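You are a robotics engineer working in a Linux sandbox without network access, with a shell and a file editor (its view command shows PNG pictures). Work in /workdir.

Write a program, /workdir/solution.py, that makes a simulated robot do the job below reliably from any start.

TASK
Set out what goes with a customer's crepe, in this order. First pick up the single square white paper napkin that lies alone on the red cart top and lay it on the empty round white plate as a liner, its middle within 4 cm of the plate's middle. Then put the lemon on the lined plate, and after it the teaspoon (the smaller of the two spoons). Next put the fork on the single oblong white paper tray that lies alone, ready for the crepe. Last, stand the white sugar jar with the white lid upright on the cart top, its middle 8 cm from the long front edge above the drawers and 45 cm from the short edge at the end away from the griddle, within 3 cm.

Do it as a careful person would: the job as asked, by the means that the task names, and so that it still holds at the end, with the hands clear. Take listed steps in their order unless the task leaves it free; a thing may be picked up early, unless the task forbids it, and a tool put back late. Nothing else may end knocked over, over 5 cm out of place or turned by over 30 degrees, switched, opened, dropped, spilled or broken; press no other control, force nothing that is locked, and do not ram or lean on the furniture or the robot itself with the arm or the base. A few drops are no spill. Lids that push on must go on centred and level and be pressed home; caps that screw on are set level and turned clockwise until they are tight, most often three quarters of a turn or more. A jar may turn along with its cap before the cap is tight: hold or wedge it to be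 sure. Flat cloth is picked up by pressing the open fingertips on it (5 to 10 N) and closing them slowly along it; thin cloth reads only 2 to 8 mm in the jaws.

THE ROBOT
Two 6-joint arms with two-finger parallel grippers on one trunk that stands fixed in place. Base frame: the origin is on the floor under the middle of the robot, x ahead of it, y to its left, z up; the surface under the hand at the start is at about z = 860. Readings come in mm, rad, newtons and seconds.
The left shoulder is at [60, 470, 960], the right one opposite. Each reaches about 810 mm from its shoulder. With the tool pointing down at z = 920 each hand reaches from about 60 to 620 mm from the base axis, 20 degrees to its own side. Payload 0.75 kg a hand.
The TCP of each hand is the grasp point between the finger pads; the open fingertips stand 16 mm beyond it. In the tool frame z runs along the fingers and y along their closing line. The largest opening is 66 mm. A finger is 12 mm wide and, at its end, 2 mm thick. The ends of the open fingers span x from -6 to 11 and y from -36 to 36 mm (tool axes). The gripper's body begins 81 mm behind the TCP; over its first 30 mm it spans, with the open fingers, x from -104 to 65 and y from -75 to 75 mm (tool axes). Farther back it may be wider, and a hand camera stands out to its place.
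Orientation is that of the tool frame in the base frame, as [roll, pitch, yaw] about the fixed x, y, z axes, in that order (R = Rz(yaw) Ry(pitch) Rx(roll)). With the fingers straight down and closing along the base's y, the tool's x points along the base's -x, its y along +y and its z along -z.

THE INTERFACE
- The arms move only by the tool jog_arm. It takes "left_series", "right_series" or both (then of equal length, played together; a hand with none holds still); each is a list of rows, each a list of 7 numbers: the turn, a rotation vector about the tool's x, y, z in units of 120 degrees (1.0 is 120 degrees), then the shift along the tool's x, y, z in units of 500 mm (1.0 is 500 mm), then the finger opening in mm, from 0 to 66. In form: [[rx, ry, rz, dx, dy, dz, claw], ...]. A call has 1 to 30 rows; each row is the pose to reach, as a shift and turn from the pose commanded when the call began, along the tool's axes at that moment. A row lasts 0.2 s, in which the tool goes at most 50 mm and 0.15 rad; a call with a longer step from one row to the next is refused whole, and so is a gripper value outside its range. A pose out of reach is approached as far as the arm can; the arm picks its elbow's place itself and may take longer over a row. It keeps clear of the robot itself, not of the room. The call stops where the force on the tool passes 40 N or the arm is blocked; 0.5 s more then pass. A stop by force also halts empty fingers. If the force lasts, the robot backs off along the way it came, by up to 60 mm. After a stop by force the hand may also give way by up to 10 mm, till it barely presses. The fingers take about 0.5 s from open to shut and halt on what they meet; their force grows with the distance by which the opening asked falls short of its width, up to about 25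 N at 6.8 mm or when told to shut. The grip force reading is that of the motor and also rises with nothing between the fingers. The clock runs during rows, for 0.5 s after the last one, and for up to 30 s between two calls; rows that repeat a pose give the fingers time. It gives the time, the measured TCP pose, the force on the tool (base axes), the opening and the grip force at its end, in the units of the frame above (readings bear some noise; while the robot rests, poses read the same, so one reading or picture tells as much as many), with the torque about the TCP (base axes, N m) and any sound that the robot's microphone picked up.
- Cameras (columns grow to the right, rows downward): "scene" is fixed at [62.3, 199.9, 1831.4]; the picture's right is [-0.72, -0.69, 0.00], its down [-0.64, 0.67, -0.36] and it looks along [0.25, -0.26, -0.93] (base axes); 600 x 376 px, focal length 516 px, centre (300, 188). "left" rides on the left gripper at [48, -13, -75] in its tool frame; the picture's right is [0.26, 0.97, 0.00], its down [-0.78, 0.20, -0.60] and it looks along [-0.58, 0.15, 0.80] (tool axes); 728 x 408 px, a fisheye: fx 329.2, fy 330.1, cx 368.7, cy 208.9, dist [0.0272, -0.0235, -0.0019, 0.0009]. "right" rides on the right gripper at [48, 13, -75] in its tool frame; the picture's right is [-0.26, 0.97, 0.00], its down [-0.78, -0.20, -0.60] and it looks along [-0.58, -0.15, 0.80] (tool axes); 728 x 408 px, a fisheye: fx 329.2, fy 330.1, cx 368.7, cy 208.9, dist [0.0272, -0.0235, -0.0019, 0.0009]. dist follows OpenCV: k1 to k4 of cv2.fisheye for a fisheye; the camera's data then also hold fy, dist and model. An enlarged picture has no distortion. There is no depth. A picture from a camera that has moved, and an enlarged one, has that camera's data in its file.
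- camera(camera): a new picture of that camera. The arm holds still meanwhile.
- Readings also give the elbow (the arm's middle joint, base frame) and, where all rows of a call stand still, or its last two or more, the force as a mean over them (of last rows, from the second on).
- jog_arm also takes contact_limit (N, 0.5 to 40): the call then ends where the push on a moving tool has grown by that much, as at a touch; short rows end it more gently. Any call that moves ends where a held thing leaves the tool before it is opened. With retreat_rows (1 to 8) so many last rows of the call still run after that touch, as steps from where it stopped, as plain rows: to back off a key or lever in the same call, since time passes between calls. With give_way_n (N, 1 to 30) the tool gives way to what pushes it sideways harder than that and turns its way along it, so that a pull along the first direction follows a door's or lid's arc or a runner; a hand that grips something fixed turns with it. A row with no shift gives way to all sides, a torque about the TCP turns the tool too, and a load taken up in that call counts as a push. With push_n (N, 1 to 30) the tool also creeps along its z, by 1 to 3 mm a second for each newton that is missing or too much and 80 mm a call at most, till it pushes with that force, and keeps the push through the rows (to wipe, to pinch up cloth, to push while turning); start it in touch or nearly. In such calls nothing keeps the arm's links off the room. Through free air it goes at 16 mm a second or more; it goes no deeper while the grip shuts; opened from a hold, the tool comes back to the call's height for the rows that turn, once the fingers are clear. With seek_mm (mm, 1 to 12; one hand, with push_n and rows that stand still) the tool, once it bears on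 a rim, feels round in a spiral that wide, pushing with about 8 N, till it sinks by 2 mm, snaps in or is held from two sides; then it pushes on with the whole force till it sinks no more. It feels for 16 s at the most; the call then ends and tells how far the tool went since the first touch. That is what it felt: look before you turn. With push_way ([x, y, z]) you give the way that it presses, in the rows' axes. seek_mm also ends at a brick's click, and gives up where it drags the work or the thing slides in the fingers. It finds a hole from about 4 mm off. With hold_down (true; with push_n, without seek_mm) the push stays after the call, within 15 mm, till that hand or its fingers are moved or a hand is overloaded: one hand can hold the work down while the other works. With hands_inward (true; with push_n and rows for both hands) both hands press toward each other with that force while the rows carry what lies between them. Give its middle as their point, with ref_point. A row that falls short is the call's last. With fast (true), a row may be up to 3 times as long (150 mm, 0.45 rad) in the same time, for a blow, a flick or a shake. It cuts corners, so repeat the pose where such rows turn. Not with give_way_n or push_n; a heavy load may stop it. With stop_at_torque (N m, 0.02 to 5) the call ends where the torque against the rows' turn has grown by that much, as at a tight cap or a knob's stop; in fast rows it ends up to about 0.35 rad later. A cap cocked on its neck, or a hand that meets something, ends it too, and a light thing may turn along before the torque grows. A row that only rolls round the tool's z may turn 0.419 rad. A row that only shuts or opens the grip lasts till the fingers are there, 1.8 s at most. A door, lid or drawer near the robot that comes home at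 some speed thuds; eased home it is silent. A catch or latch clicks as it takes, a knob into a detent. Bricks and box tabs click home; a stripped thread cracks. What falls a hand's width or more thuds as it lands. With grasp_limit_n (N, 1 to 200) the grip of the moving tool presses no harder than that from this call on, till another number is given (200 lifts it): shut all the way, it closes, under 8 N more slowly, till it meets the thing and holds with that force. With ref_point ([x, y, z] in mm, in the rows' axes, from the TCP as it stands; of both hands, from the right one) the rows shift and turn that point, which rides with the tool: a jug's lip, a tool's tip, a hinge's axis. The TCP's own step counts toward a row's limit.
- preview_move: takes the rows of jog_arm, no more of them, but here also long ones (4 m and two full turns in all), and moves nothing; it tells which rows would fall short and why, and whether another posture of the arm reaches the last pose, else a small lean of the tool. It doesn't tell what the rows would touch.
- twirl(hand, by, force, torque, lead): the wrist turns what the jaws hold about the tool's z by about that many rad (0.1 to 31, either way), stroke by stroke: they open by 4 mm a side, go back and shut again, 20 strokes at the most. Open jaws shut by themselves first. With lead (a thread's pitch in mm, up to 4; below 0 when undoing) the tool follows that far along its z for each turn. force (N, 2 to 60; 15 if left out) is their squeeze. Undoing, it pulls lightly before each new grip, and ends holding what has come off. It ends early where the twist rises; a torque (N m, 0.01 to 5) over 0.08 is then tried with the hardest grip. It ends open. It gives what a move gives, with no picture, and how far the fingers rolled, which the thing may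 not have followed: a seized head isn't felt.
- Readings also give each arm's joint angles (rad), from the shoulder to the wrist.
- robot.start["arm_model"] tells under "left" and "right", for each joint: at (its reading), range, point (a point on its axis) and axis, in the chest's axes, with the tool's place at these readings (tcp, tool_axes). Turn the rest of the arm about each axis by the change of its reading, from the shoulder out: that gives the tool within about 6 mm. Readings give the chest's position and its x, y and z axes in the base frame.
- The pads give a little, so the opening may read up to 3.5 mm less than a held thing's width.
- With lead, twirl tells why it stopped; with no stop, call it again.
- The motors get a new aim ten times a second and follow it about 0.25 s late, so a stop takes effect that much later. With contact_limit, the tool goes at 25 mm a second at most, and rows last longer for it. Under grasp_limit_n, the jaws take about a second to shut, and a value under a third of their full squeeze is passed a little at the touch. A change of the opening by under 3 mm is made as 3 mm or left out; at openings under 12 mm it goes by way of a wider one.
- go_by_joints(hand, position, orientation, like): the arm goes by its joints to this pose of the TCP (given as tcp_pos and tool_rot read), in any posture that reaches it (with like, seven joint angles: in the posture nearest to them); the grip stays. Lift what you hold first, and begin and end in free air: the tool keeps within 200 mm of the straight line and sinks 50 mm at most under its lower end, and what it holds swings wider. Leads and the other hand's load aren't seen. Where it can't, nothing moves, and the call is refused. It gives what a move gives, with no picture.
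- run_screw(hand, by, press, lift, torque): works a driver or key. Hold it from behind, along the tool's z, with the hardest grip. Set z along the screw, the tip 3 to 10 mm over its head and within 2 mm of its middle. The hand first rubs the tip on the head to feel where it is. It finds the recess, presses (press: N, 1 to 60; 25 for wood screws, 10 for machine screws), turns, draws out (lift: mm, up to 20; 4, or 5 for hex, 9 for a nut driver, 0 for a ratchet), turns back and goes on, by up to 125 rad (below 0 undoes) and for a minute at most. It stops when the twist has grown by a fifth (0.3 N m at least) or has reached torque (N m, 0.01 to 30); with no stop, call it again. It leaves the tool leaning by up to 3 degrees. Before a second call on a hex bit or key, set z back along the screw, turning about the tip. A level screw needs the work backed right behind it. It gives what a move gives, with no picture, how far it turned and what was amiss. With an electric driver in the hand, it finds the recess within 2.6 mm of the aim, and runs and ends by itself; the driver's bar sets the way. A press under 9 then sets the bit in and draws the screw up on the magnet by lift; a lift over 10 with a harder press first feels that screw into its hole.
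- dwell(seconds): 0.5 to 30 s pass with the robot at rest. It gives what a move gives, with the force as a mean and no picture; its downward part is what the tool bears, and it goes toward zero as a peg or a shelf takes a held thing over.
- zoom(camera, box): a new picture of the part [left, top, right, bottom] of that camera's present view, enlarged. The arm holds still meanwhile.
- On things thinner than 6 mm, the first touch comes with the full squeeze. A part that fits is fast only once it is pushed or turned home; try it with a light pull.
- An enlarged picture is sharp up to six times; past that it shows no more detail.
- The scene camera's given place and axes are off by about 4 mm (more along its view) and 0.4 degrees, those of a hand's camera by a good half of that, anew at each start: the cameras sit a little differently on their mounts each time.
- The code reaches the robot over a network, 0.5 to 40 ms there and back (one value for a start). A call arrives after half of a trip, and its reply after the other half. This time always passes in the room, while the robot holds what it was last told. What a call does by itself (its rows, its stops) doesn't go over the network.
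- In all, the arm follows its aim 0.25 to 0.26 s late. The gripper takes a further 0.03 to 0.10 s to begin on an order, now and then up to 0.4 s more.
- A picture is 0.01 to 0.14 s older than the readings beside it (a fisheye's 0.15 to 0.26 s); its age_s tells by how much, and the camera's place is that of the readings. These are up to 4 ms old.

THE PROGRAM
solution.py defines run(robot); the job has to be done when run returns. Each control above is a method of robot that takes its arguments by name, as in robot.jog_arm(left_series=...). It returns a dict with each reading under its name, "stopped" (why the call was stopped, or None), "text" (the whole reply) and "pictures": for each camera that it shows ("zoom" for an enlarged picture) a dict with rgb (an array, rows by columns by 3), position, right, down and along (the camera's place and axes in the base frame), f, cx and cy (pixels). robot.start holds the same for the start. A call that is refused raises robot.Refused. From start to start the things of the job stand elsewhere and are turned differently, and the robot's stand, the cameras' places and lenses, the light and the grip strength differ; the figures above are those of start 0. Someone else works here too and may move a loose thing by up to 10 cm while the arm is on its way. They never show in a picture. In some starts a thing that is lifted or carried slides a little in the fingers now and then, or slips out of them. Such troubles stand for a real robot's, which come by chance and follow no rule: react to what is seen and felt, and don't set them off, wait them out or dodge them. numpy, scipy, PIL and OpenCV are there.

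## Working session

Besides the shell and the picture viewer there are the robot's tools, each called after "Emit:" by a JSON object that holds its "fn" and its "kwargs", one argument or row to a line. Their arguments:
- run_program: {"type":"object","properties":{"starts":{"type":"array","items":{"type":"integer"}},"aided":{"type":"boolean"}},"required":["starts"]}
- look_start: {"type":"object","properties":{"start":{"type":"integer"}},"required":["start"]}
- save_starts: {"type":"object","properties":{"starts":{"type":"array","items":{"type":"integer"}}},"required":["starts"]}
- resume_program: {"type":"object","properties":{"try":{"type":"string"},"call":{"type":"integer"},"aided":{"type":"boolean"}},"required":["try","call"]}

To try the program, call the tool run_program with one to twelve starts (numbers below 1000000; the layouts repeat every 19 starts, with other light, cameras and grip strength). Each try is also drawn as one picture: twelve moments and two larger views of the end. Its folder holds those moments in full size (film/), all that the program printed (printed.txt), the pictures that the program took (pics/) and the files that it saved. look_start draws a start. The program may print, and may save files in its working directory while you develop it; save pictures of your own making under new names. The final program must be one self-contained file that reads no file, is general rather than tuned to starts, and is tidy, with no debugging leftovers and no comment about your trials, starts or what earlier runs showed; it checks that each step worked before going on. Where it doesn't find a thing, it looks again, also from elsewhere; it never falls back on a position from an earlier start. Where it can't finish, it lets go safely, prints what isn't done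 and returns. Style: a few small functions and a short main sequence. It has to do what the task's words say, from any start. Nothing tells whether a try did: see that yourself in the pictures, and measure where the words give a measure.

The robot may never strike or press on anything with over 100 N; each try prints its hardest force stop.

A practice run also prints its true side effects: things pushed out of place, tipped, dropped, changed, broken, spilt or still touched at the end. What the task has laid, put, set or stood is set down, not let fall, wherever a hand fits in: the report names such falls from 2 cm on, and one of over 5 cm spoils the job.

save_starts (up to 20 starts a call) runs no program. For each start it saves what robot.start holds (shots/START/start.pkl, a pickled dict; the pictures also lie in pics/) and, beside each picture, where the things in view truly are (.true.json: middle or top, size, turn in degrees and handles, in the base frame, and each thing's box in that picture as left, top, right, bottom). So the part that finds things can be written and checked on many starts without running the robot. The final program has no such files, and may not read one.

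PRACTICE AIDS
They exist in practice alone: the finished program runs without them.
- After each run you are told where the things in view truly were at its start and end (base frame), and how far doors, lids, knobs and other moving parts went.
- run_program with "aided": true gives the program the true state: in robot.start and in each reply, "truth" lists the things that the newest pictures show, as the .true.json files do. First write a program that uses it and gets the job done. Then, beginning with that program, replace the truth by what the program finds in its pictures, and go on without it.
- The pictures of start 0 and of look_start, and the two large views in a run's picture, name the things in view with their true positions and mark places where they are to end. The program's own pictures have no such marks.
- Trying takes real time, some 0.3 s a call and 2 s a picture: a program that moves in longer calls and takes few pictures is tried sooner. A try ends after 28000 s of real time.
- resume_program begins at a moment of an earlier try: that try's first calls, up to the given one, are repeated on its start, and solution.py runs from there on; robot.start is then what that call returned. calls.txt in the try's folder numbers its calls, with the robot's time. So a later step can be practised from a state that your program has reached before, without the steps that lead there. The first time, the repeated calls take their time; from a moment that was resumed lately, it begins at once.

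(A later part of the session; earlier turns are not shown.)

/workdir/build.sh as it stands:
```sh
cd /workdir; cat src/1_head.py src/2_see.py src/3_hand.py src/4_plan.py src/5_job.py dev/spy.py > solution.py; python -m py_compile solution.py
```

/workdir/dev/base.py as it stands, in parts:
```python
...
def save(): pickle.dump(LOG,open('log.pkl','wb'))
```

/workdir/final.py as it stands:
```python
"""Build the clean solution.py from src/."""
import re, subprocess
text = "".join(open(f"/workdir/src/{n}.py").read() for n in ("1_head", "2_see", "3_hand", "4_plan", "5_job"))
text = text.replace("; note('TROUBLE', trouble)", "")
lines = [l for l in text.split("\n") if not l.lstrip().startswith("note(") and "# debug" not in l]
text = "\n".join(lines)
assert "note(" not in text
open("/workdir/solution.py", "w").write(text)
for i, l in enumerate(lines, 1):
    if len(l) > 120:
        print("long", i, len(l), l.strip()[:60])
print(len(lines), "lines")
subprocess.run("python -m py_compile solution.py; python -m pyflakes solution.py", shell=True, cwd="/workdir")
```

```bash
cd /workdir && python - <<'EOF'
import glob
from PIL import Image,ImageDraw
M=Image.new('RGB',(4*360,3*226))
for k,d in enumerate(sorted(glob.glob('/workdir/runs/045_*'))):
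    f=sorted(glob.glob(d+'/pics/*_scene.png'))[-1]
    i=Image.open(f).convert('RGB').resize((360,226),Image.LANCZOS)
    ImageDraw.Draw(i).text((3,3),d[-4:],fill=(0,255,0)); M.paste(i,((k%4)*360,(k//4)*226))
M.save('/workdir/tmp/b.png')
EOF
for s in 4009 4004; do echo $s; ls runs/045_start$s/pics | grep png | sed 's/.png//; s/_left/L/; s/_right/R/; s/_scene/S/; s/_zoom/Z/' | tr '\n' ' '; echo; done; grep -v -E "jog_arm$|camera$|zoom$" runs/045_start4004/calls.txt | head
```

```text
4009
000L 000R 000S 009S 012L 014L 019L 026L 029L 038S 041L 043L 046L 049L 058L 061L 071S 072Z 074Z 076L 078L 082L 093L 096L 106S 107Z 108Z 110Z 112L 114L 119L 124S 125Z 126Z 129L 131L 138L 154S 155Z 156Z 158L 161L 164L 177S 178Z 179Z 181L 183L 188L 198L 200L 208S 209Z 211R 213R 217R 219R 226R 238S 
4004
000L 000R 000S 009S 012L 015L 020L 028L 031L 040S 043L 045L 048L 051L 059L 063L 073S 074Z 076Z 078L 081L 084L 095L 098L 108S 109Z 111Z 112Z 114L 116L 121L 131L 135L 144S 145Z 148R 151R 153R 156R 160R 169R 182S 
```

View /workdir/tmp/b.png

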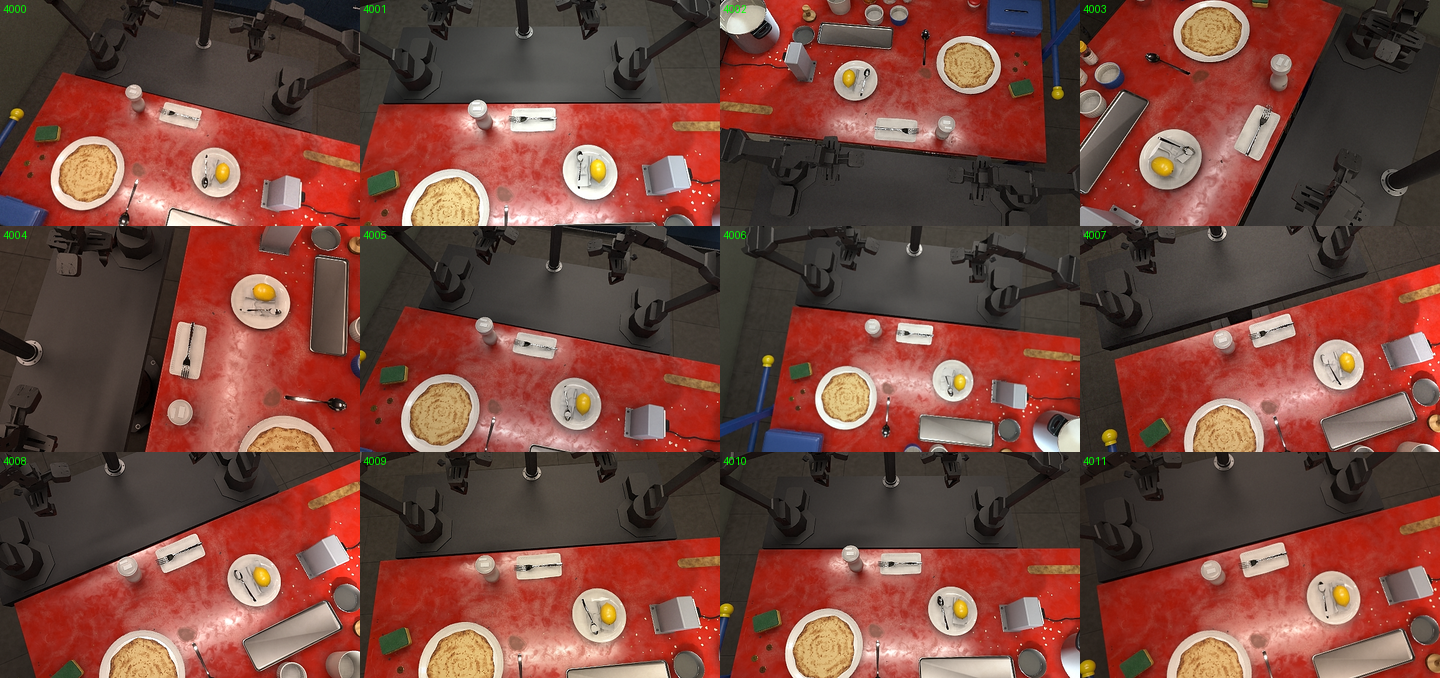

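```bash
cd /workdir && sh build.sh
```

```text
(no output)
```

Emit:
{"fn": "run_program", "kwargs": {
  "starts": [4004],
  "aided": true
}}

```text
start 4004: the program ran to its end; ended at 258 s after 155 calls; force stops 0; side effects: none; picture: runs/046_start4004/film.png
truly, at the start (base frame, mm): paper napkin middle [340.0, 330.0, 860.0], its own corners [[278.0, 388.0, 860.0], [282.0, 267.0, 860.0], [403.0, 272.0, 860.0], [398.0, 392.0, 860.0]], 100% lying open; side plate middle [530.0, 310.0, 870.0], turned -90.0 degrees; lemon middle [489.0, 60.0, 888.0], turned 177.0 degrees; teaspoon middle [586.0, 137.0, 867.0], turned 15.0 degrees; fork middle [420.0, 100.0, 871.0], turned -90.0 degrees; paper tray middle [320.0, 100.0, 864.0], turned 0.0 degrees; sugar jar middle [500.0, -50.0, 928.0], turned -90.0 degrees; cart front strip top [370.0, 590.0, 860.0], turned -90.0 degrees; white sugar lid middle [500.0, -50.0, 994.0], turned -90.0 degrees
truly, at the end (base frame, mm): paper napkin middle [531.0, 313.0, 870.0], its own corners [[473.0, 356.0, 866.0], [472.0, 268.0, 866.0], [591.0, 265.0, 872.0], [589.0, 361.0, 872.0]], 81% lying open; side plate middle [530.0, 310.0, 870.0], turned -90.0 degrees; lemon middle [539.0, 337.0, 895.0], turned 178.0 degrees; teaspoon middle [535.0, 276.0, 875.0], turned 3.0 degrees; fork middle [320.0, 101.0, 874.0], turned -89.0 degrees; paper tray middle [320.0, 101.0, 864.0], turned 0.0 degrees; sugar jar middle [330.0, -105.0, 928.0], turned -90.0 degrees; cart front strip top [370.0, 590.0, 860.0], turned -90.0 degrees; white sugar lid middle [330.0, -105.0, 994.0], turned -90.0 degrees
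```

```bash
cd /workdir && python final.py 2>&1 | grep -v pyflakes; cmp solution.py tmp/solution_v4_clean.py && echo clean; grep -E "^STEP|passed its limit" runs/046_start4004/trace.txt | cut -c1-220; grep -B4 -A3 "passed its limit" runs/046_start4004/trace.txt | cut -c1-150
```

```text
997 lines
clean
STEP napkin
STEP lemon
STEP teaspoon
STEP fork
STEP jar
```

```bash
cd /workdir && python - <<'EOF'
def rd(r):
    L=[l.split() for l in open(f'runs/{r}/calls.txt') if l[0].isdigit()]
    return [(int(b[0]),b[3][:3],round(float(b[1])-float(a[1]),1)) for a,b in zip(L,L[1:])]
for r in('045_start4004','046_start4004'):
    s=''
    for n,k,d in rd(r): s+= f'{d} ' if k=='jog' else f'[{n}{k[0]}] '
    i=s.index('z]'); print(r,s[i-5:i+330],'\n')
EOF
sed -n '/^class Cart/,/^def look_closer/p' solution.py | sed -n '55,125p'
```

```text
045_start4004 ] [60z] [61z] 4.9 [63c] 2.2 [65c] 1.8 1.6 [68c] 2.7 0.7 2.6 1.1 2.3 1.3 1.0 2.1 [77c] 1.4 1.2 [80c] 3.2 1.0 1.1 1.6 1.3 1.5 3.2 [88c] [89z] [90z] [91z] 3.6 [93c] 1.9 [95c] 1.6 1.0 1.5 [99c] 2.6 1.2 2.3 1.2 1.3 1.2 0.9 2.0 [108c] 1.2 1.0 0.9 [112c] 3.2 0.9 1.2 1.5 1.6 1.3 2.3 [120c] [121z] 3.3 [123c] 2.5 2.6 [126c] 2.6 [128c] 1.7 1.0  

046_start4004 ] [61z] [62z] 4.9 [64c] 2.3 [66c] 1.8 1.5 1.0 [70c] 2.5 1.2 2.3 1.2 2.0 1.4 1.1 2.2 [79c] 1.4 1.2 [82c] 3.3 0.9 1.1 1.6 1.5 1.6 3.1 [90c] [91z] [92z] [93z] 3.5 [95c] 2.0 [97c] 1.6 0.9 1.4 [101c] 2.7 0.9 2.4 1.1 1.4 1.3 2.0 0.9 [110c] 1.3 0.9 [113c] 3.2 1.0 1.1 1.6 1.3 1.3 2.2 [121c] [122z] 3.3 [124c] 2.4 2.6 [127c] 2.5 [129c] 1.7 1.0 

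        self.take_in(pic, cutlery_on(pic, name, self.things[DISHES[name]]))
        for guess in sorted(self.guesses, key=lambda guess: (guess.name != name, -merit(guess))):
            if guess.name in CUTLERY and name not in self.things:
                pic = self.enlarged(foot(guess))
                rivals = [thing for rival in CUTLERY for thing in search(pic, rival, foot(guess), 70, 2)]
                self.take_in(pic, [thing for thing in sort_out(rivals) if thing.name == name and self.trusts(thing)])

    def trusts(self, thing):
        """Other steel things can look like cutlery: it has to show clearly, or be new at its place."""
        if thing.name not in CUTLERY:
            return True
        new = refine(self.first[0], thing).score < 0.4 * thing.score
        return merit(thing) > (0.42 if new else 0.6)

    def knows(self, name):
        return self.corner is not None if name == CORNER else name in self.things

    def like_guess(self, thing):
        return next((guess for guess in self.guesses
                     if guess.name == thing.name and apart(guess.place, thing.place) < 25), None)

    def seek(self, pic, name):
        """A hand's camera is believed where it leaves no doubt, or where the fixed one has a like guess."""
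        if name == CORNER:
            return self.find_corner(pic)
        found = sort_out(thing for thing in self.candidates(pic) if merit(thing) > 0.75 or self.like_guess(thing))
        for thing in found:
            if thing.name == name and self.trusts(thing) and not any(same_spot(thing, o) for o in self.others()):
                exact = self.like_guess(thing) if KINDS[name].colour is pale else None
                self.take_in(pic, [exact or thing])

    def look_around(self, name, side):
        """Search for something with the hands' cameras, past the shut and the open fingers, unless it is known."""
        for hand in sorted(self.hands.values(), key=lambda hand: hand.side != side):
            if self.knows(name):
                return
            for opening, (x, y, heading, lean) in product((0, 66), LOOKOUTS[hand.side]):
                if not self.knows(name):
                    hand.go(Pose(np.array([x, y, TOP + 230]), tool(heading * DEG, lean * DEG)), opening, slack=15)
                    self.seek(hand.look(self.marks()), name)
            hand.go(hand.parked, 66, slack=40)
        if not self.knows(name):
            raise Trouble(f"the {name} is not found")

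    def find(self, name):
        """Find a step's goal and its thing, if need be from elsewhere."""
        self.look_around(DISHES.get(name, CORNER), HANDLING[name].side)
        if name in CUTLERY:
            self.tell_apart(name)
        if name == "napkin" and self.first and not self.knows(name):
            self.take_in(self.scene, creased_napkin(*self.first, self.scene, self.things))
        self.look_around(name, HANDLING[name].side)
        self.first = self.first or (self.scene, self.things)

    def doubt(self, name):
        """Give up a try as a thing seems to have moved, unless that has proved wrong at this very place."""
        thing = self.things[name]
        if not any(old.name == name and apart(old.place, thing.place) < 4 for old in self.doubted):
            self.doubted.append(thing)
            raise Trouble(f"the {name} is not where it was")

    def goal(self, name):
        if name == "jar":
            return within(self.corner, JAR_SPOT)
        return raised(frame_of(self.things[DISHES[name]]), FLOORS[DISHES[name]])

    def done(self, name):
        thing = self.things[name]
        if name in ("napkin", "jar"):
            return apart(thing.place, self.goal(name).place) < (30 if name == "napkin" else 20)
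        core = thing.place + (0.5 if name == "teaspoon" else 0.7) * (outline_of(thing)[0] - thing.place)
```

```bash
cd /workdir && cmp solution.py tmp/solution_v4_clean.py && echo clean
```

```text
clean
```

Emit:
{"fn": "run_program", "kwargs": {
  "starts": [5005,5006,5007,5008,5009,5010,5011,5012,5013,5014]
}}

```text
start 5005: the program ran to its end; ended at 239 s after 149 calls; force stops 0; side effects: none; picture: runs/047_start5005/film.png
truly, at the start (base frame, mm): paper napkin middle [290.0, 330.0, 860.0], its own corners [[227.0, 388.0, 860.0], [232.0, 267.0, 860.0], [353.0, 272.0, 860.0], [348.0, 393.0, 860.0]], 100% lying open; side plate middle [480.0, 310.0, 870.0], turned -90.0 degrees; lemon middle [437.0, 50.0, 888.0], turned 2.0 degrees; teaspoon middle [670.0, 107.0, 867.0], turned -177.0 degrees; fork middle [370.0, 100.0, 871.0], turned -90.0 degrees; paper tray middle [270.0, 100.0, 864.0], turned 0.0 degrees; sugar jar middle [450.0, -50.0, 928.0], turned -90.0 degrees; cart front strip top [320.0, 590.0, 860.0], turned -90.0 degrees; sponge middle [520.0, -440.0, 876.0]; coin middle [620.0, -420.0, 861.0], turned -10.0 degrees; coin middle [660.0, -470.0, 861.0], turned -50.0 degrees; coin middle [700.0, -430.0, 861.0], turned -90.0 degrees; crepe middle [620.0, -200.0, 866.0], its own corners [[534.0, -114.0, 866.0], [533.0, -287.0, 866.0], [707.0, -287.0, 866.0], [695.0, -99.0, 866.0]], 100% lying open; crepe platter middle [620.0, -200.0, 869.0], turned -90.0 degrees; white sugar lid middle [450.0, -50.0, 994.0], turned -90.0 degrees
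truly, at the end (base frame, mm): paper napkin middle [479.0, 306.0, 872.0], its own corners [[416.0, 342.0, 867.0], [426.0, 267.0, 867.0], [540.0, 259.0, 872.0], [530.0, 360.0, 878.0]], 79% lying open; side plate middle [480.0, 310.0, 870.0], turned -90.0 degrees; lemon middle [476.0, 339.0, 895.0], turned 2.0 degrees; teaspoon middle [490.0, 271.0, 876.0], turned -149.0 degrees; fork middle [273.0, 98.0, 874.0], turned -88.0 degrees; paper tray middle [270.0, 100.0, 864.0], turned 0.0 degrees; sugar jar middle [273.0, -103.0, 928.0], turned -90.0 degrees; cart front strip top [320.0, 590.0, 860.0], turned -90.0 degrees; white sugar lid middle [273.0, -103.0, 994.0], turned -90.0 degrees
truly, parts that move: second cart chest drawer slides from 0 (shut) to 475 (open) mm: 0 at the start, 0 to 0 on the way, 0 at the end; cart locker drawer slides from 0 (shut) to 475 (open) mm: 0 at the start, 0 to 0 on the way, 0 at the end

start 5006: the program ran to its end; ended at 245 s after 152 calls; force stops 0; side effects: none; picture: runs/047_start5006/film.png
truly, at the start (base frame, mm): paper napkin middle [290.0, 280.0, 860.0], its own corners [[227.0, 338.0, 860.0], [232.0, 217.0, 860.0], [353.0, 222.0, 860.0], [348.0, 343.0, 860.0]], 100% lying open; side plate middle [480.0, 260.0, 870.0], turned -90.0 degrees; lemon middle [444.0, 10.0, 888.0], turned 102.0 degrees; teaspoon middle [607.0, 32.0, 867.0], turned 9.0 degrees; fork middle [370.0, 50.0, 871.0], turned -90.0 degrees; paper tray middle [270.0, 50.0, 864.0], turned 0.0 degrees; sugar jar middle [450.0, -100.0, 928.0], turned -90.0 degrees; cart front strip top [320.0, 540.0, 860.0], turned -90.0 degrees; white sugar lid middle [450.0, -100.0, 994.0], turned -90.0 degrees; crepe middle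 [620.0, -250.0, 866.0], its own corners [[534.0, -164.0, 866.0], [533.0, -337.0, 866.0], [707.0, -337.0, 866.0], [695.0, -149.0, 866.0]], 100% lying open; crepe platter middle [620.0, -250.0, 869.0], turned -90.0 degrees
truly, at the end (base frame, mm): paper napkin middle [481.0, 262.0, 873.0], its own corners [[422.0, 300.0, 867.0], [420.0, 225.0, 886.0], [535.0, 212.0, 866.0], [540.0, 306.0, 874.0]], 75% lying open; side plate middle [480.0, 260.0, 870.0], turned -90.0 degrees; lemon middle [487.0, 292.0, 895.0], turned 169.0 degrees; teaspoon middle [494.0, 228.0, 876.0], turned 32.0 degrees; fork middle [273.0, 47.0, 874.0], turned -88.0 degrees; paper tray middle [270.0, 50.0, 864.0], turned 0.0 degrees; sugar jar middle [270.0, -151.0, 928.0], turned -90.0 degrees; cart front strip top [320.0, 540.0, 860.0], turned -90.0 degrees; white sugar lid middle [270.0, -151.0, 994.0], turned -90.0 degrees

start 5007: the program ran to its end; ended at 242 s after 145 calls; force stops 0; side effects: none; picture: runs/047_start5007/film.png
truly, at the start (base frame, mm): paper napkin middle [290.0, 230.0, 860.0], its own corners [[227.0, 288.0, 860.0], [232.0, 167.0, 860.0], [353.0, 172.0, 860.0], [348.0, 293.0, 860.0]], 100% lying open; side plate middle [480.0, 210.0, 870.0], turned -90.0 degrees; lemon middle [443.0, -58.0, 888.0], turned 165.0 degrees; teaspoon middle [608.0, -5.0, 867.0], turned -30.0 degrees; fork middle [370.0, 0.0, 871.0], turned -90.0 degrees; paper tray middle [270.0, 0.0, 864.0], turned 0.0 degrees; sugar jar middle [450.0, -150.0, 928.0], turned -90.0 degrees; cart front strip top [320.0, 490.0, 860.0], turned -90.0 degrees; white sugar lid middle [450.0, -150.0, 994.0], turned -90.0 degrees
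truly, at the end (base frame, mm): paper napkin middle [479.0, 205.0, 870.0], its own corners [[419.0, 254.0, 871.0], [423.0, 157.0, 872.0], [539.0, 154.0, 873.0], [534.0, 256.0, 871.0]], 86% lying open; side plate middle [480.0, 210.0, 870.0], turned -90.0 degrees; lemon middle [482.0, 233.0, 895.0], turned -179.0 degrees; teaspoon middle [502.0, 169.0, 878.0], turned 30.0 degrees; fork middle [268.0, -2.0, 874.0], turned -89.0 degrees; paper tray middle [270.0, 0.0, 864.0], turned 0.0 degrees; sugar jar middle [281.0, -202.0, 928.0], turned -94.0 degrees; cart front strip top [320.0, 490.0, 860.0], turned -90.0 degrees; white sugar lid middle [281.0, -202.0, 994.0], turned -94.0 degrees

start 5008: the program ran to its end; ended at 245 s after 149 calls; force stops 0; side effects: none; picture: runs/047_start5008/film.png
truly, at the start (base frame, mm): paper napkin middle [290.0, 280.0, 860.0], its own corners [[227.0, 338.0, 860.0], [232.0, 217.0, 860.0], [353.0, 222.0, 860.0], [348.0, 343.0, 860.0]], 100% lying open; side plate middle [480.0, 260.0, 870.0], turned -90.0 degrees; lemon middle [441.0, 38.0, 888.0], turned -115.0 degrees; teaspoon middle [553.0, 77.0, 867.0], turned 117.0 degrees; fork middle [370.0, 50.0, 871.0], turned -90.0 degrees; paper tray middle [270.0, 50.0, 864.0], turned 0.0 degrees; sugar jar middle [450.0, -100.0, 928.0], turned -90.0 degrees; cart front strip top [320.0, 540.0, 860.0], turned -90.0 degrees; white sugar lid middle [450.0, -100.0, 994.0], turned -90.0 degrees; steel ladle tray middle [715.0, 297.0, 868.0], turned -89.0 degrees; oil dish middle [680.0, 540.0, 875.0], turned -90.0 degrees; crepe middle [620.0, -250.0, 866.0], its own corners [[534.0, -164.0, 866.0], [533.0, -337.0, 866.0], [707.0, -337.0, 866.0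], [695.0, -149.0, 866.0]], 100% lying open; crepe platter middle [620.0, -250.0, 869.0], turned -90.0 degrees; crepe griddle cord middle [511.0, 694.0, 875.0]
truly, at the end (base frame, mm): paper napkin middle [483.0, 263.0, 871.0], its own corners [[428.0, 312.0, 866.0], [425.0, 214.0, 867.0], [544.0, 217.0, 871.0], [536.0, 304.0, 869.0]], 81% lying open; side plate middle [480.0, 260.0, 870.0], turned -90.0 degrees; lemon middle [482.0, 283.0, 895.0], turned 171.0 degrees; teaspoon middle [479.0, 222.0, 876.0], turned -174.0 degrees; fork middle [271.0, 48.0, 874.0], turned -89.0 degrees; paper tray middle [270.0, 50.0, 864.0], turned 0.0 degrees; sugar jar middle [283.0, -147.0, 928.0], turned -90.0 degrees; cart front strip top [320.0, 540.0, 860.0], turned -90.0 degrees; white sugar lid middle [283.0, -147.0, 994.0], turned -90.0 degrees

start 5009: the program ran to its end; ended at 236 s after 147 calls; force stops 0; side effects: none; picture: runs/047_start5009/film.png
truly, at the start (base frame, mm): paper napkin middle [290.0, 280.0, 860.0], its own corners [[227.0, 338.0, 860.0], [232.0, 217.0, 860.0], [353.0, 222.0, 860.0], [348.0, 343.0, 860.0]], 100% lying open; side plate middle [480.0, 260.0, 870.0], turned -90.0 degrees; lemon middle [439.0, 86.0, 888.0], turned 4.0 degrees; teaspoon middle [560.0, 88.0, 867.0], turned -37.0 degrees; fork middle [370.0, 50.0, 871.0], turned -90.0 degrees; paper tray middle [270.0, 50.0, 864.0], turned 0.0 degrees; sugar jar middle [450.0, -100.0, 928.0], turned -90.0 degrees; cart front strip top [320.0, 540.0, 860.0], turned -90.0 degrees; white sugar lid middle [450.0, -100.0, 994.0], turned -90.0 degrees; crepe middle [620.0, -250.0, 866.0], its own corners [[534.0, -164.0, 866.0], [533.0, -337.0, 866.0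], [707.0, -337.0, 866.0], [695.0, -149.0, 866.0]], 100% lying open; crepe platter middle [620.0, -250.0, 869.0], turned -90.0 degrees
truly, at the end (base frame, mm): paper napkin middle [476.0, 254.0, 872.0], its own corners [[426.0, 309.0, 882.0], [420.0, 222.0, 870.0], [527.0, 198.0, 872.0], [539.0, 291.0, 874.0]], 81% lying open; side plate middle [480.0, 260.0, 870.0], turned -90.0 degrees; lemon middle [479.0, 285.0, 895.0], turned 4.0 degrees; teaspoon middle [480.0, 221.0, 876.0], turned 4.0 degrees; fork middle [266.0, 50.0, 874.0], turned -89.0 degrees; paper tray middle [270.0, 50.0, 864.0], turned 0.0 degrees; sugar jar middle [279.0, -154.0, 928.0], turned -90.0 degrees; cart front strip top [320.0, 540.0, 860.0], turned -90.0 degrees; white sugar lid middle [279.0, -154.0, 994.0], turned -90.0 degrees

start 5010: the program ran to its end; ended at 256 s after 157 calls; force stops 0; side effects: none; picture: runs/047_start5010/film.png
truly, at the start (base frame, mm): paper napkin middle [290.0, 280.0, 860.0], its own corners [[227.0, 338.0, 860.0], [232.0, 217.0, 860.0], [353.0, 222.0, 860.0], [348.0, 343.0, 860.0]], 100% lying open; side plate middle [480.0, 260.0, 870.0], turned -90.0 degrees; lemon middle [434.0, 4.0, 888.0], turned 79.0 degrees; teaspoon middle [565.0, 77.0, 867.0], turned 112.0 degrees; fork middle [370.0, 50.0, 871.0], turned -90.0 degrees; paper tray middle [270.0, 50.0, 864.0], turned 0.0 degrees; sugar jar middle [450.0, -100.0, 928.0], turned -90.0 degrees; cart front strip top [320.0, 540.0, 860.0], turned -90.0 degrees; white sugar lid middle [450.0, -100.0, 994.0], turned -90.0 degrees; crepe griddle plug middle [510.0, 543.0, 978.0], turned -180.0 degrees; crepe middle [620.0, -250.0, 866.0], its own corners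 [[534.0, -164.0, 866.0], [533.0, -337.0, 866.0], [707.0, -337.0, 866.0], [695.0, -149.0, 866.0]], 100% lying open; crepe platter middle [620.0, -250.0, 869.0], turned -90.0 degrees
truly, at the end (base frame, mm): paper napkin middle [476.0, 265.0, 871.0], its own corners [[419.0, 312.0, 873.0], [421.0, 217.0, 868.0], [530.0, 214.0, 866.0], [532.0, 311.0, 872.0]], 85% lying open; side plate middle [480.0, 260.0, 870.0], turned -90.0 degrees; lemon middle [469.0, 290.0, 895.0], turned 10.0 degrees; teaspoon middle [487.0, 223.0, 876.0], turned -167.0 degrees; fork middle [273.0, 49.0, 874.0], turned -88.0 degrees; paper tray middle [270.0, 50.0, 864.0], turned 0.0 degrees; sugar jar middle [280.0, -146.0, 928.0], turned -91.0 degrees; cart front strip top [320.0, 540.0, 860.0], turned -90.0 degrees; white sugar lid middle [280.0, -146.0, 994.0], turned -91.0 degrees

start 5011: the program ran to its end; ended at 241 s after 151 calls; force stops 0; side effects: none; picture: runs/047_start5011/film.png
truly, at the start (base frame, mm): paper napkin middle [340.0, 330.0, 860.0], its own corners [[278.0, 388.0, 860.0], [282.0, 267.0, 860.0], [403.0, 272.0, 860.0], [398.0, 392.0, 860.0]], 100% lying open; side plate middle [530.0, 310.0, 870.0], turned -90.0 degrees; lemon middle [489.0, 60.0, 888.0], turned 177.0 degrees; teaspoon middle [586.0, 137.0, 867.0], turned 15.0 degrees; fork middle [420.0, 100.0, 871.0], turned -90.0 degrees; paper tray middle [320.0, 100.0, 864.0], turned 0.0 degrees; sugar jar middle [500.0, -50.0, 928.0], turned -90.0 degrees; cart front strip top [370.0, 590.0, 860.0], turned -90.0 degrees; white sugar lid middle [500.0, -50.0, 994.0], turned -90.0 degrees
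truly, at the end (base frame, mm): paper napkin middle [530.0, 310.0, 870.0], its own corners [[474.0, 356.0, 866.0], [470.0, 268.0, 866.0], [587.0, 262.0, 872.0], [586.0, 350.0, 866.0]], 78% lying open; side plate middle [530.0, 310.0, 870.0], turned -90.0 degrees; lemon middle [539.0, 336.0, 895.0], turned 177.0 degrees; teaspoon middle [533.0, 272.0, 876.0], turned 3.0 degrees; fork middle [322.0, 100.0, 874.0], turned -90.0 degrees; paper tray middle [320.0, 101.0, 864.0], turned 0.0 degrees; sugar jar middle [328.0, -104.0, 928.0], turned -85.0 degrees; cart front strip top [370.0, 590.0, 860.0], turned -90.0 degrees; white sugar lid middle [328.0, -104.0, 994.0], turned -85.0 degrees

start 5012: the program ran to its end; ended at 292 s after 182 calls; force stops 0; side effects: none; picture: runs/047_start5012/film.png
truly, at the start (base frame, mm): paper napkin middle [290.0, 230.0, 860.0], its own corners [[227.0, 288.0, 860.0], [232.0, 167.0, 860.0], [353.0, 172.0, 860.0], [348.0, 293.0, 860.0]], 100% lying open; side plate middle [480.0, 210.0, 870.0], turned -90.0 degrees; lemon middle [448.0, -37.0, 888.0], turned -176.0 degrees; teaspoon middle [575.0, 7.0, 867.0], turned -42.0 degrees; fork middle [370.0, 0.0, 871.0], turned -90.0 degrees; paper tray middle [270.0, 0.0, 864.0], turned 0.0 degrees; sugar jar middle [450.0, -150.0, 928.0], turned -90.0 degrees; cart front strip top [320.0, 490.0, 860.0], turned -90.0 degrees; white sugar lid middle [450.0, -150.0, 994.0], turned -90.0 degrees; crepe griddle plug middle [510.0, 493.0, 978.0], turned 180.0 degrees; steel ladle tray middle [715.0, 247.0, 868.0], turned -89.0 degrees
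truly, at the end (base frame, mm): paper napkin middle [475.0, 214.0, 871.0], its own corners [[417.0, 259.0, 886.0], [418.0, 164.0, 872.0], [535.0, 165.0, 866.0], [524.0, 268.0, 868.0]], 84% lying open; side plate middle [480.0, 210.0, 870.0], turned -90.0 degrees; lemon middle [485.0, 237.0, 895.0], turned 173.0 degrees; teaspoon middle [507.0, 176.0, 877.0], turned 30.0 degrees; fork middle [270.0, -3.0, 874.0], turned -88.0 degrees; paper tray middle [270.0, 0.0, 864.0], turned 0.0 degrees; sugar jar middle [282.0, -196.0, 928.0], turned -90.0 degrees; cart front strip top [320.0, 490.0, 860.0], turned -90.0 degrees; white sugar lid middle [282.0, -196.0, 994.0], turned -90.0 degrees
the teaspoon is not where it was
the teaspoon is not where it was

start 5013: the program ran to its end; ended at 275 s after 171 calls; force stops 0; side effects: none; picture: runs/047_start5013/film.png
truly, at the start (base frame, mm): paper napkin middle [290.0, 280.0, 860.0], its own corners [[227.0, 338.0, 860.0], [232.0, 217.0, 860.0], [353.0, 222.0, 860.0], [348.0, 343.0, 860.0]], 100% lying open; side plate middle [480.0, 260.0, 870.0], turned -90.0 degrees; lemon middle [447.0, 47.0, 888.0], turned 132.0 degrees; teaspoon middle [664.0, 69.0, 867.0], turned -3.0 degrees; fork middle [370.0, 50.0, 871.0], turned -90.0 degrees; paper tray middle [270.0, 50.0, 864.0], turned 0.0 degrees; sugar jar middle [450.0, -100.0, 928.0], turned -90.0 degrees; cart front strip top [320.0, 540.0, 860.0], turned -90.0 degrees; white sugar lid middle [450.0, -100.0, 994.0], turned -90.0 degrees; crepe griddle plug middle [510.0, 543.0, 978.0], turned -180.0 degrees; crepe middle [620.0, -250.0, 866.0], its own corners [[534.0, -164.0, 866.0], [533.0, -337.0, 866.0], [707.0, -337.0, 866.0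], [695.0, -149.0, 866.0]], 100% lying open; crepe platter middle [620.0, -250.0, 869.0], turned -90.0 degrees
truly, at the end (base frame, mm): paper napkin middle [482.0, 256.0, 870.0], its own corners [[425.0, 307.0, 866.0], [428.0, 197.0, 873.0], [542.0, 214.0, 872.0], [534.0, 300.0, 866.0]], 87% lying open; side plate middle [481.0, 260.0, 870.0], turned -89.0 degrees; lemon middle [483.0, 289.0, 895.0], turned -177.0 degrees; teaspoon middle [497.0, 239.0, 875.0], turned 48.0 degrees; fork middle [270.0, 49.0, 874.0], turned -89.0 degrees; paper tray middle [270.0, 50.0, 864.0], turned 0.0 degrees; sugar jar middle [283.0, -165.0, 928.0], turned -91.0 degrees; cart front strip top [320.0, 540.0, 860.0], turned -90.0 degrees; white sugar lid middle [283.0, -165.0, 994.0], turned -91.0 degrees
the teaspoon is not where it was

start 5014: the program ran to its end; ended at 243 s after 148 calls; force stops 0; side effects: none; picture: runs/047_start5014/film.png
truly, at the start (base frame, mm): paper napkin middle [340.0, 330.0, 860.0], its own corners [[278.0, 388.0, 860.0], [282.0, 267.0, 860.0], [403.0, 272.0, 860.0], [398.0, 392.0, 860.0]], 100% lying open; side plate middle [530.0, 310.0, 870.0], turned -90.0 degrees; lemon middle [500.0, 85.0, 888.0], turned 159.0 degrees; teaspoon middle [649.0, 110.0, 867.0], turned 176.0 degrees; fork middle [420.0, 100.0, 871.0], turned -90.0 degrees; paper tray middle [320.0, 100.0, 864.0], turned 0.0 degrees; sugar jar middle [500.0, -50.0, 928.0], turned -90.0 degrees; cart front strip top [370.0, 590.0, 860.0], turned -90.0 degrees; white sugar lid middle [500.0, -50.0, 994.0], turned -90.0 degrees
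truly, at the end (base frame, mm): paper napkin middle [541.0, 305.0, 870.0], its own corners [[478.0, 350.0, 866.0], [482.0, 254.0, 867.0], [591.0, 254.0, 875.0], [590.0, 354.0, 871.0]], 88% lying open; side plate middle [530.0, 310.0, 870.0], turned -90.0 degrees; lemon middle [532.0, 336.0, 895.0], turned -180.0 degrees; teaspoon middle [541.0, 272.0, 876.0], turned -166.0 degrees; fork middle [319.0, 100.0, 874.0], turned -89.0 degrees; paper tray middle [320.0, 100.0, 864.0], turned 0.0 degrees; sugar jar middle [329.0, -101.0, 928.0], turned -90.0 degrees; cart front strip top [370.0, 590.0, 860.0], turned -90.0 degrees; white sugar lid middle [329.0, -101.0, 994.0], turned -90.0 degrees
```

```bash
cd /workdir && cmp solution.py tmp/solution_v4_clean.py && echo same && python -m py_compile solution.py && wc -l solution.py && grep -nE "open\(|pickle|truth|imwrite|\.save\(" solution.py
```

```text
same
996 solution.py
```

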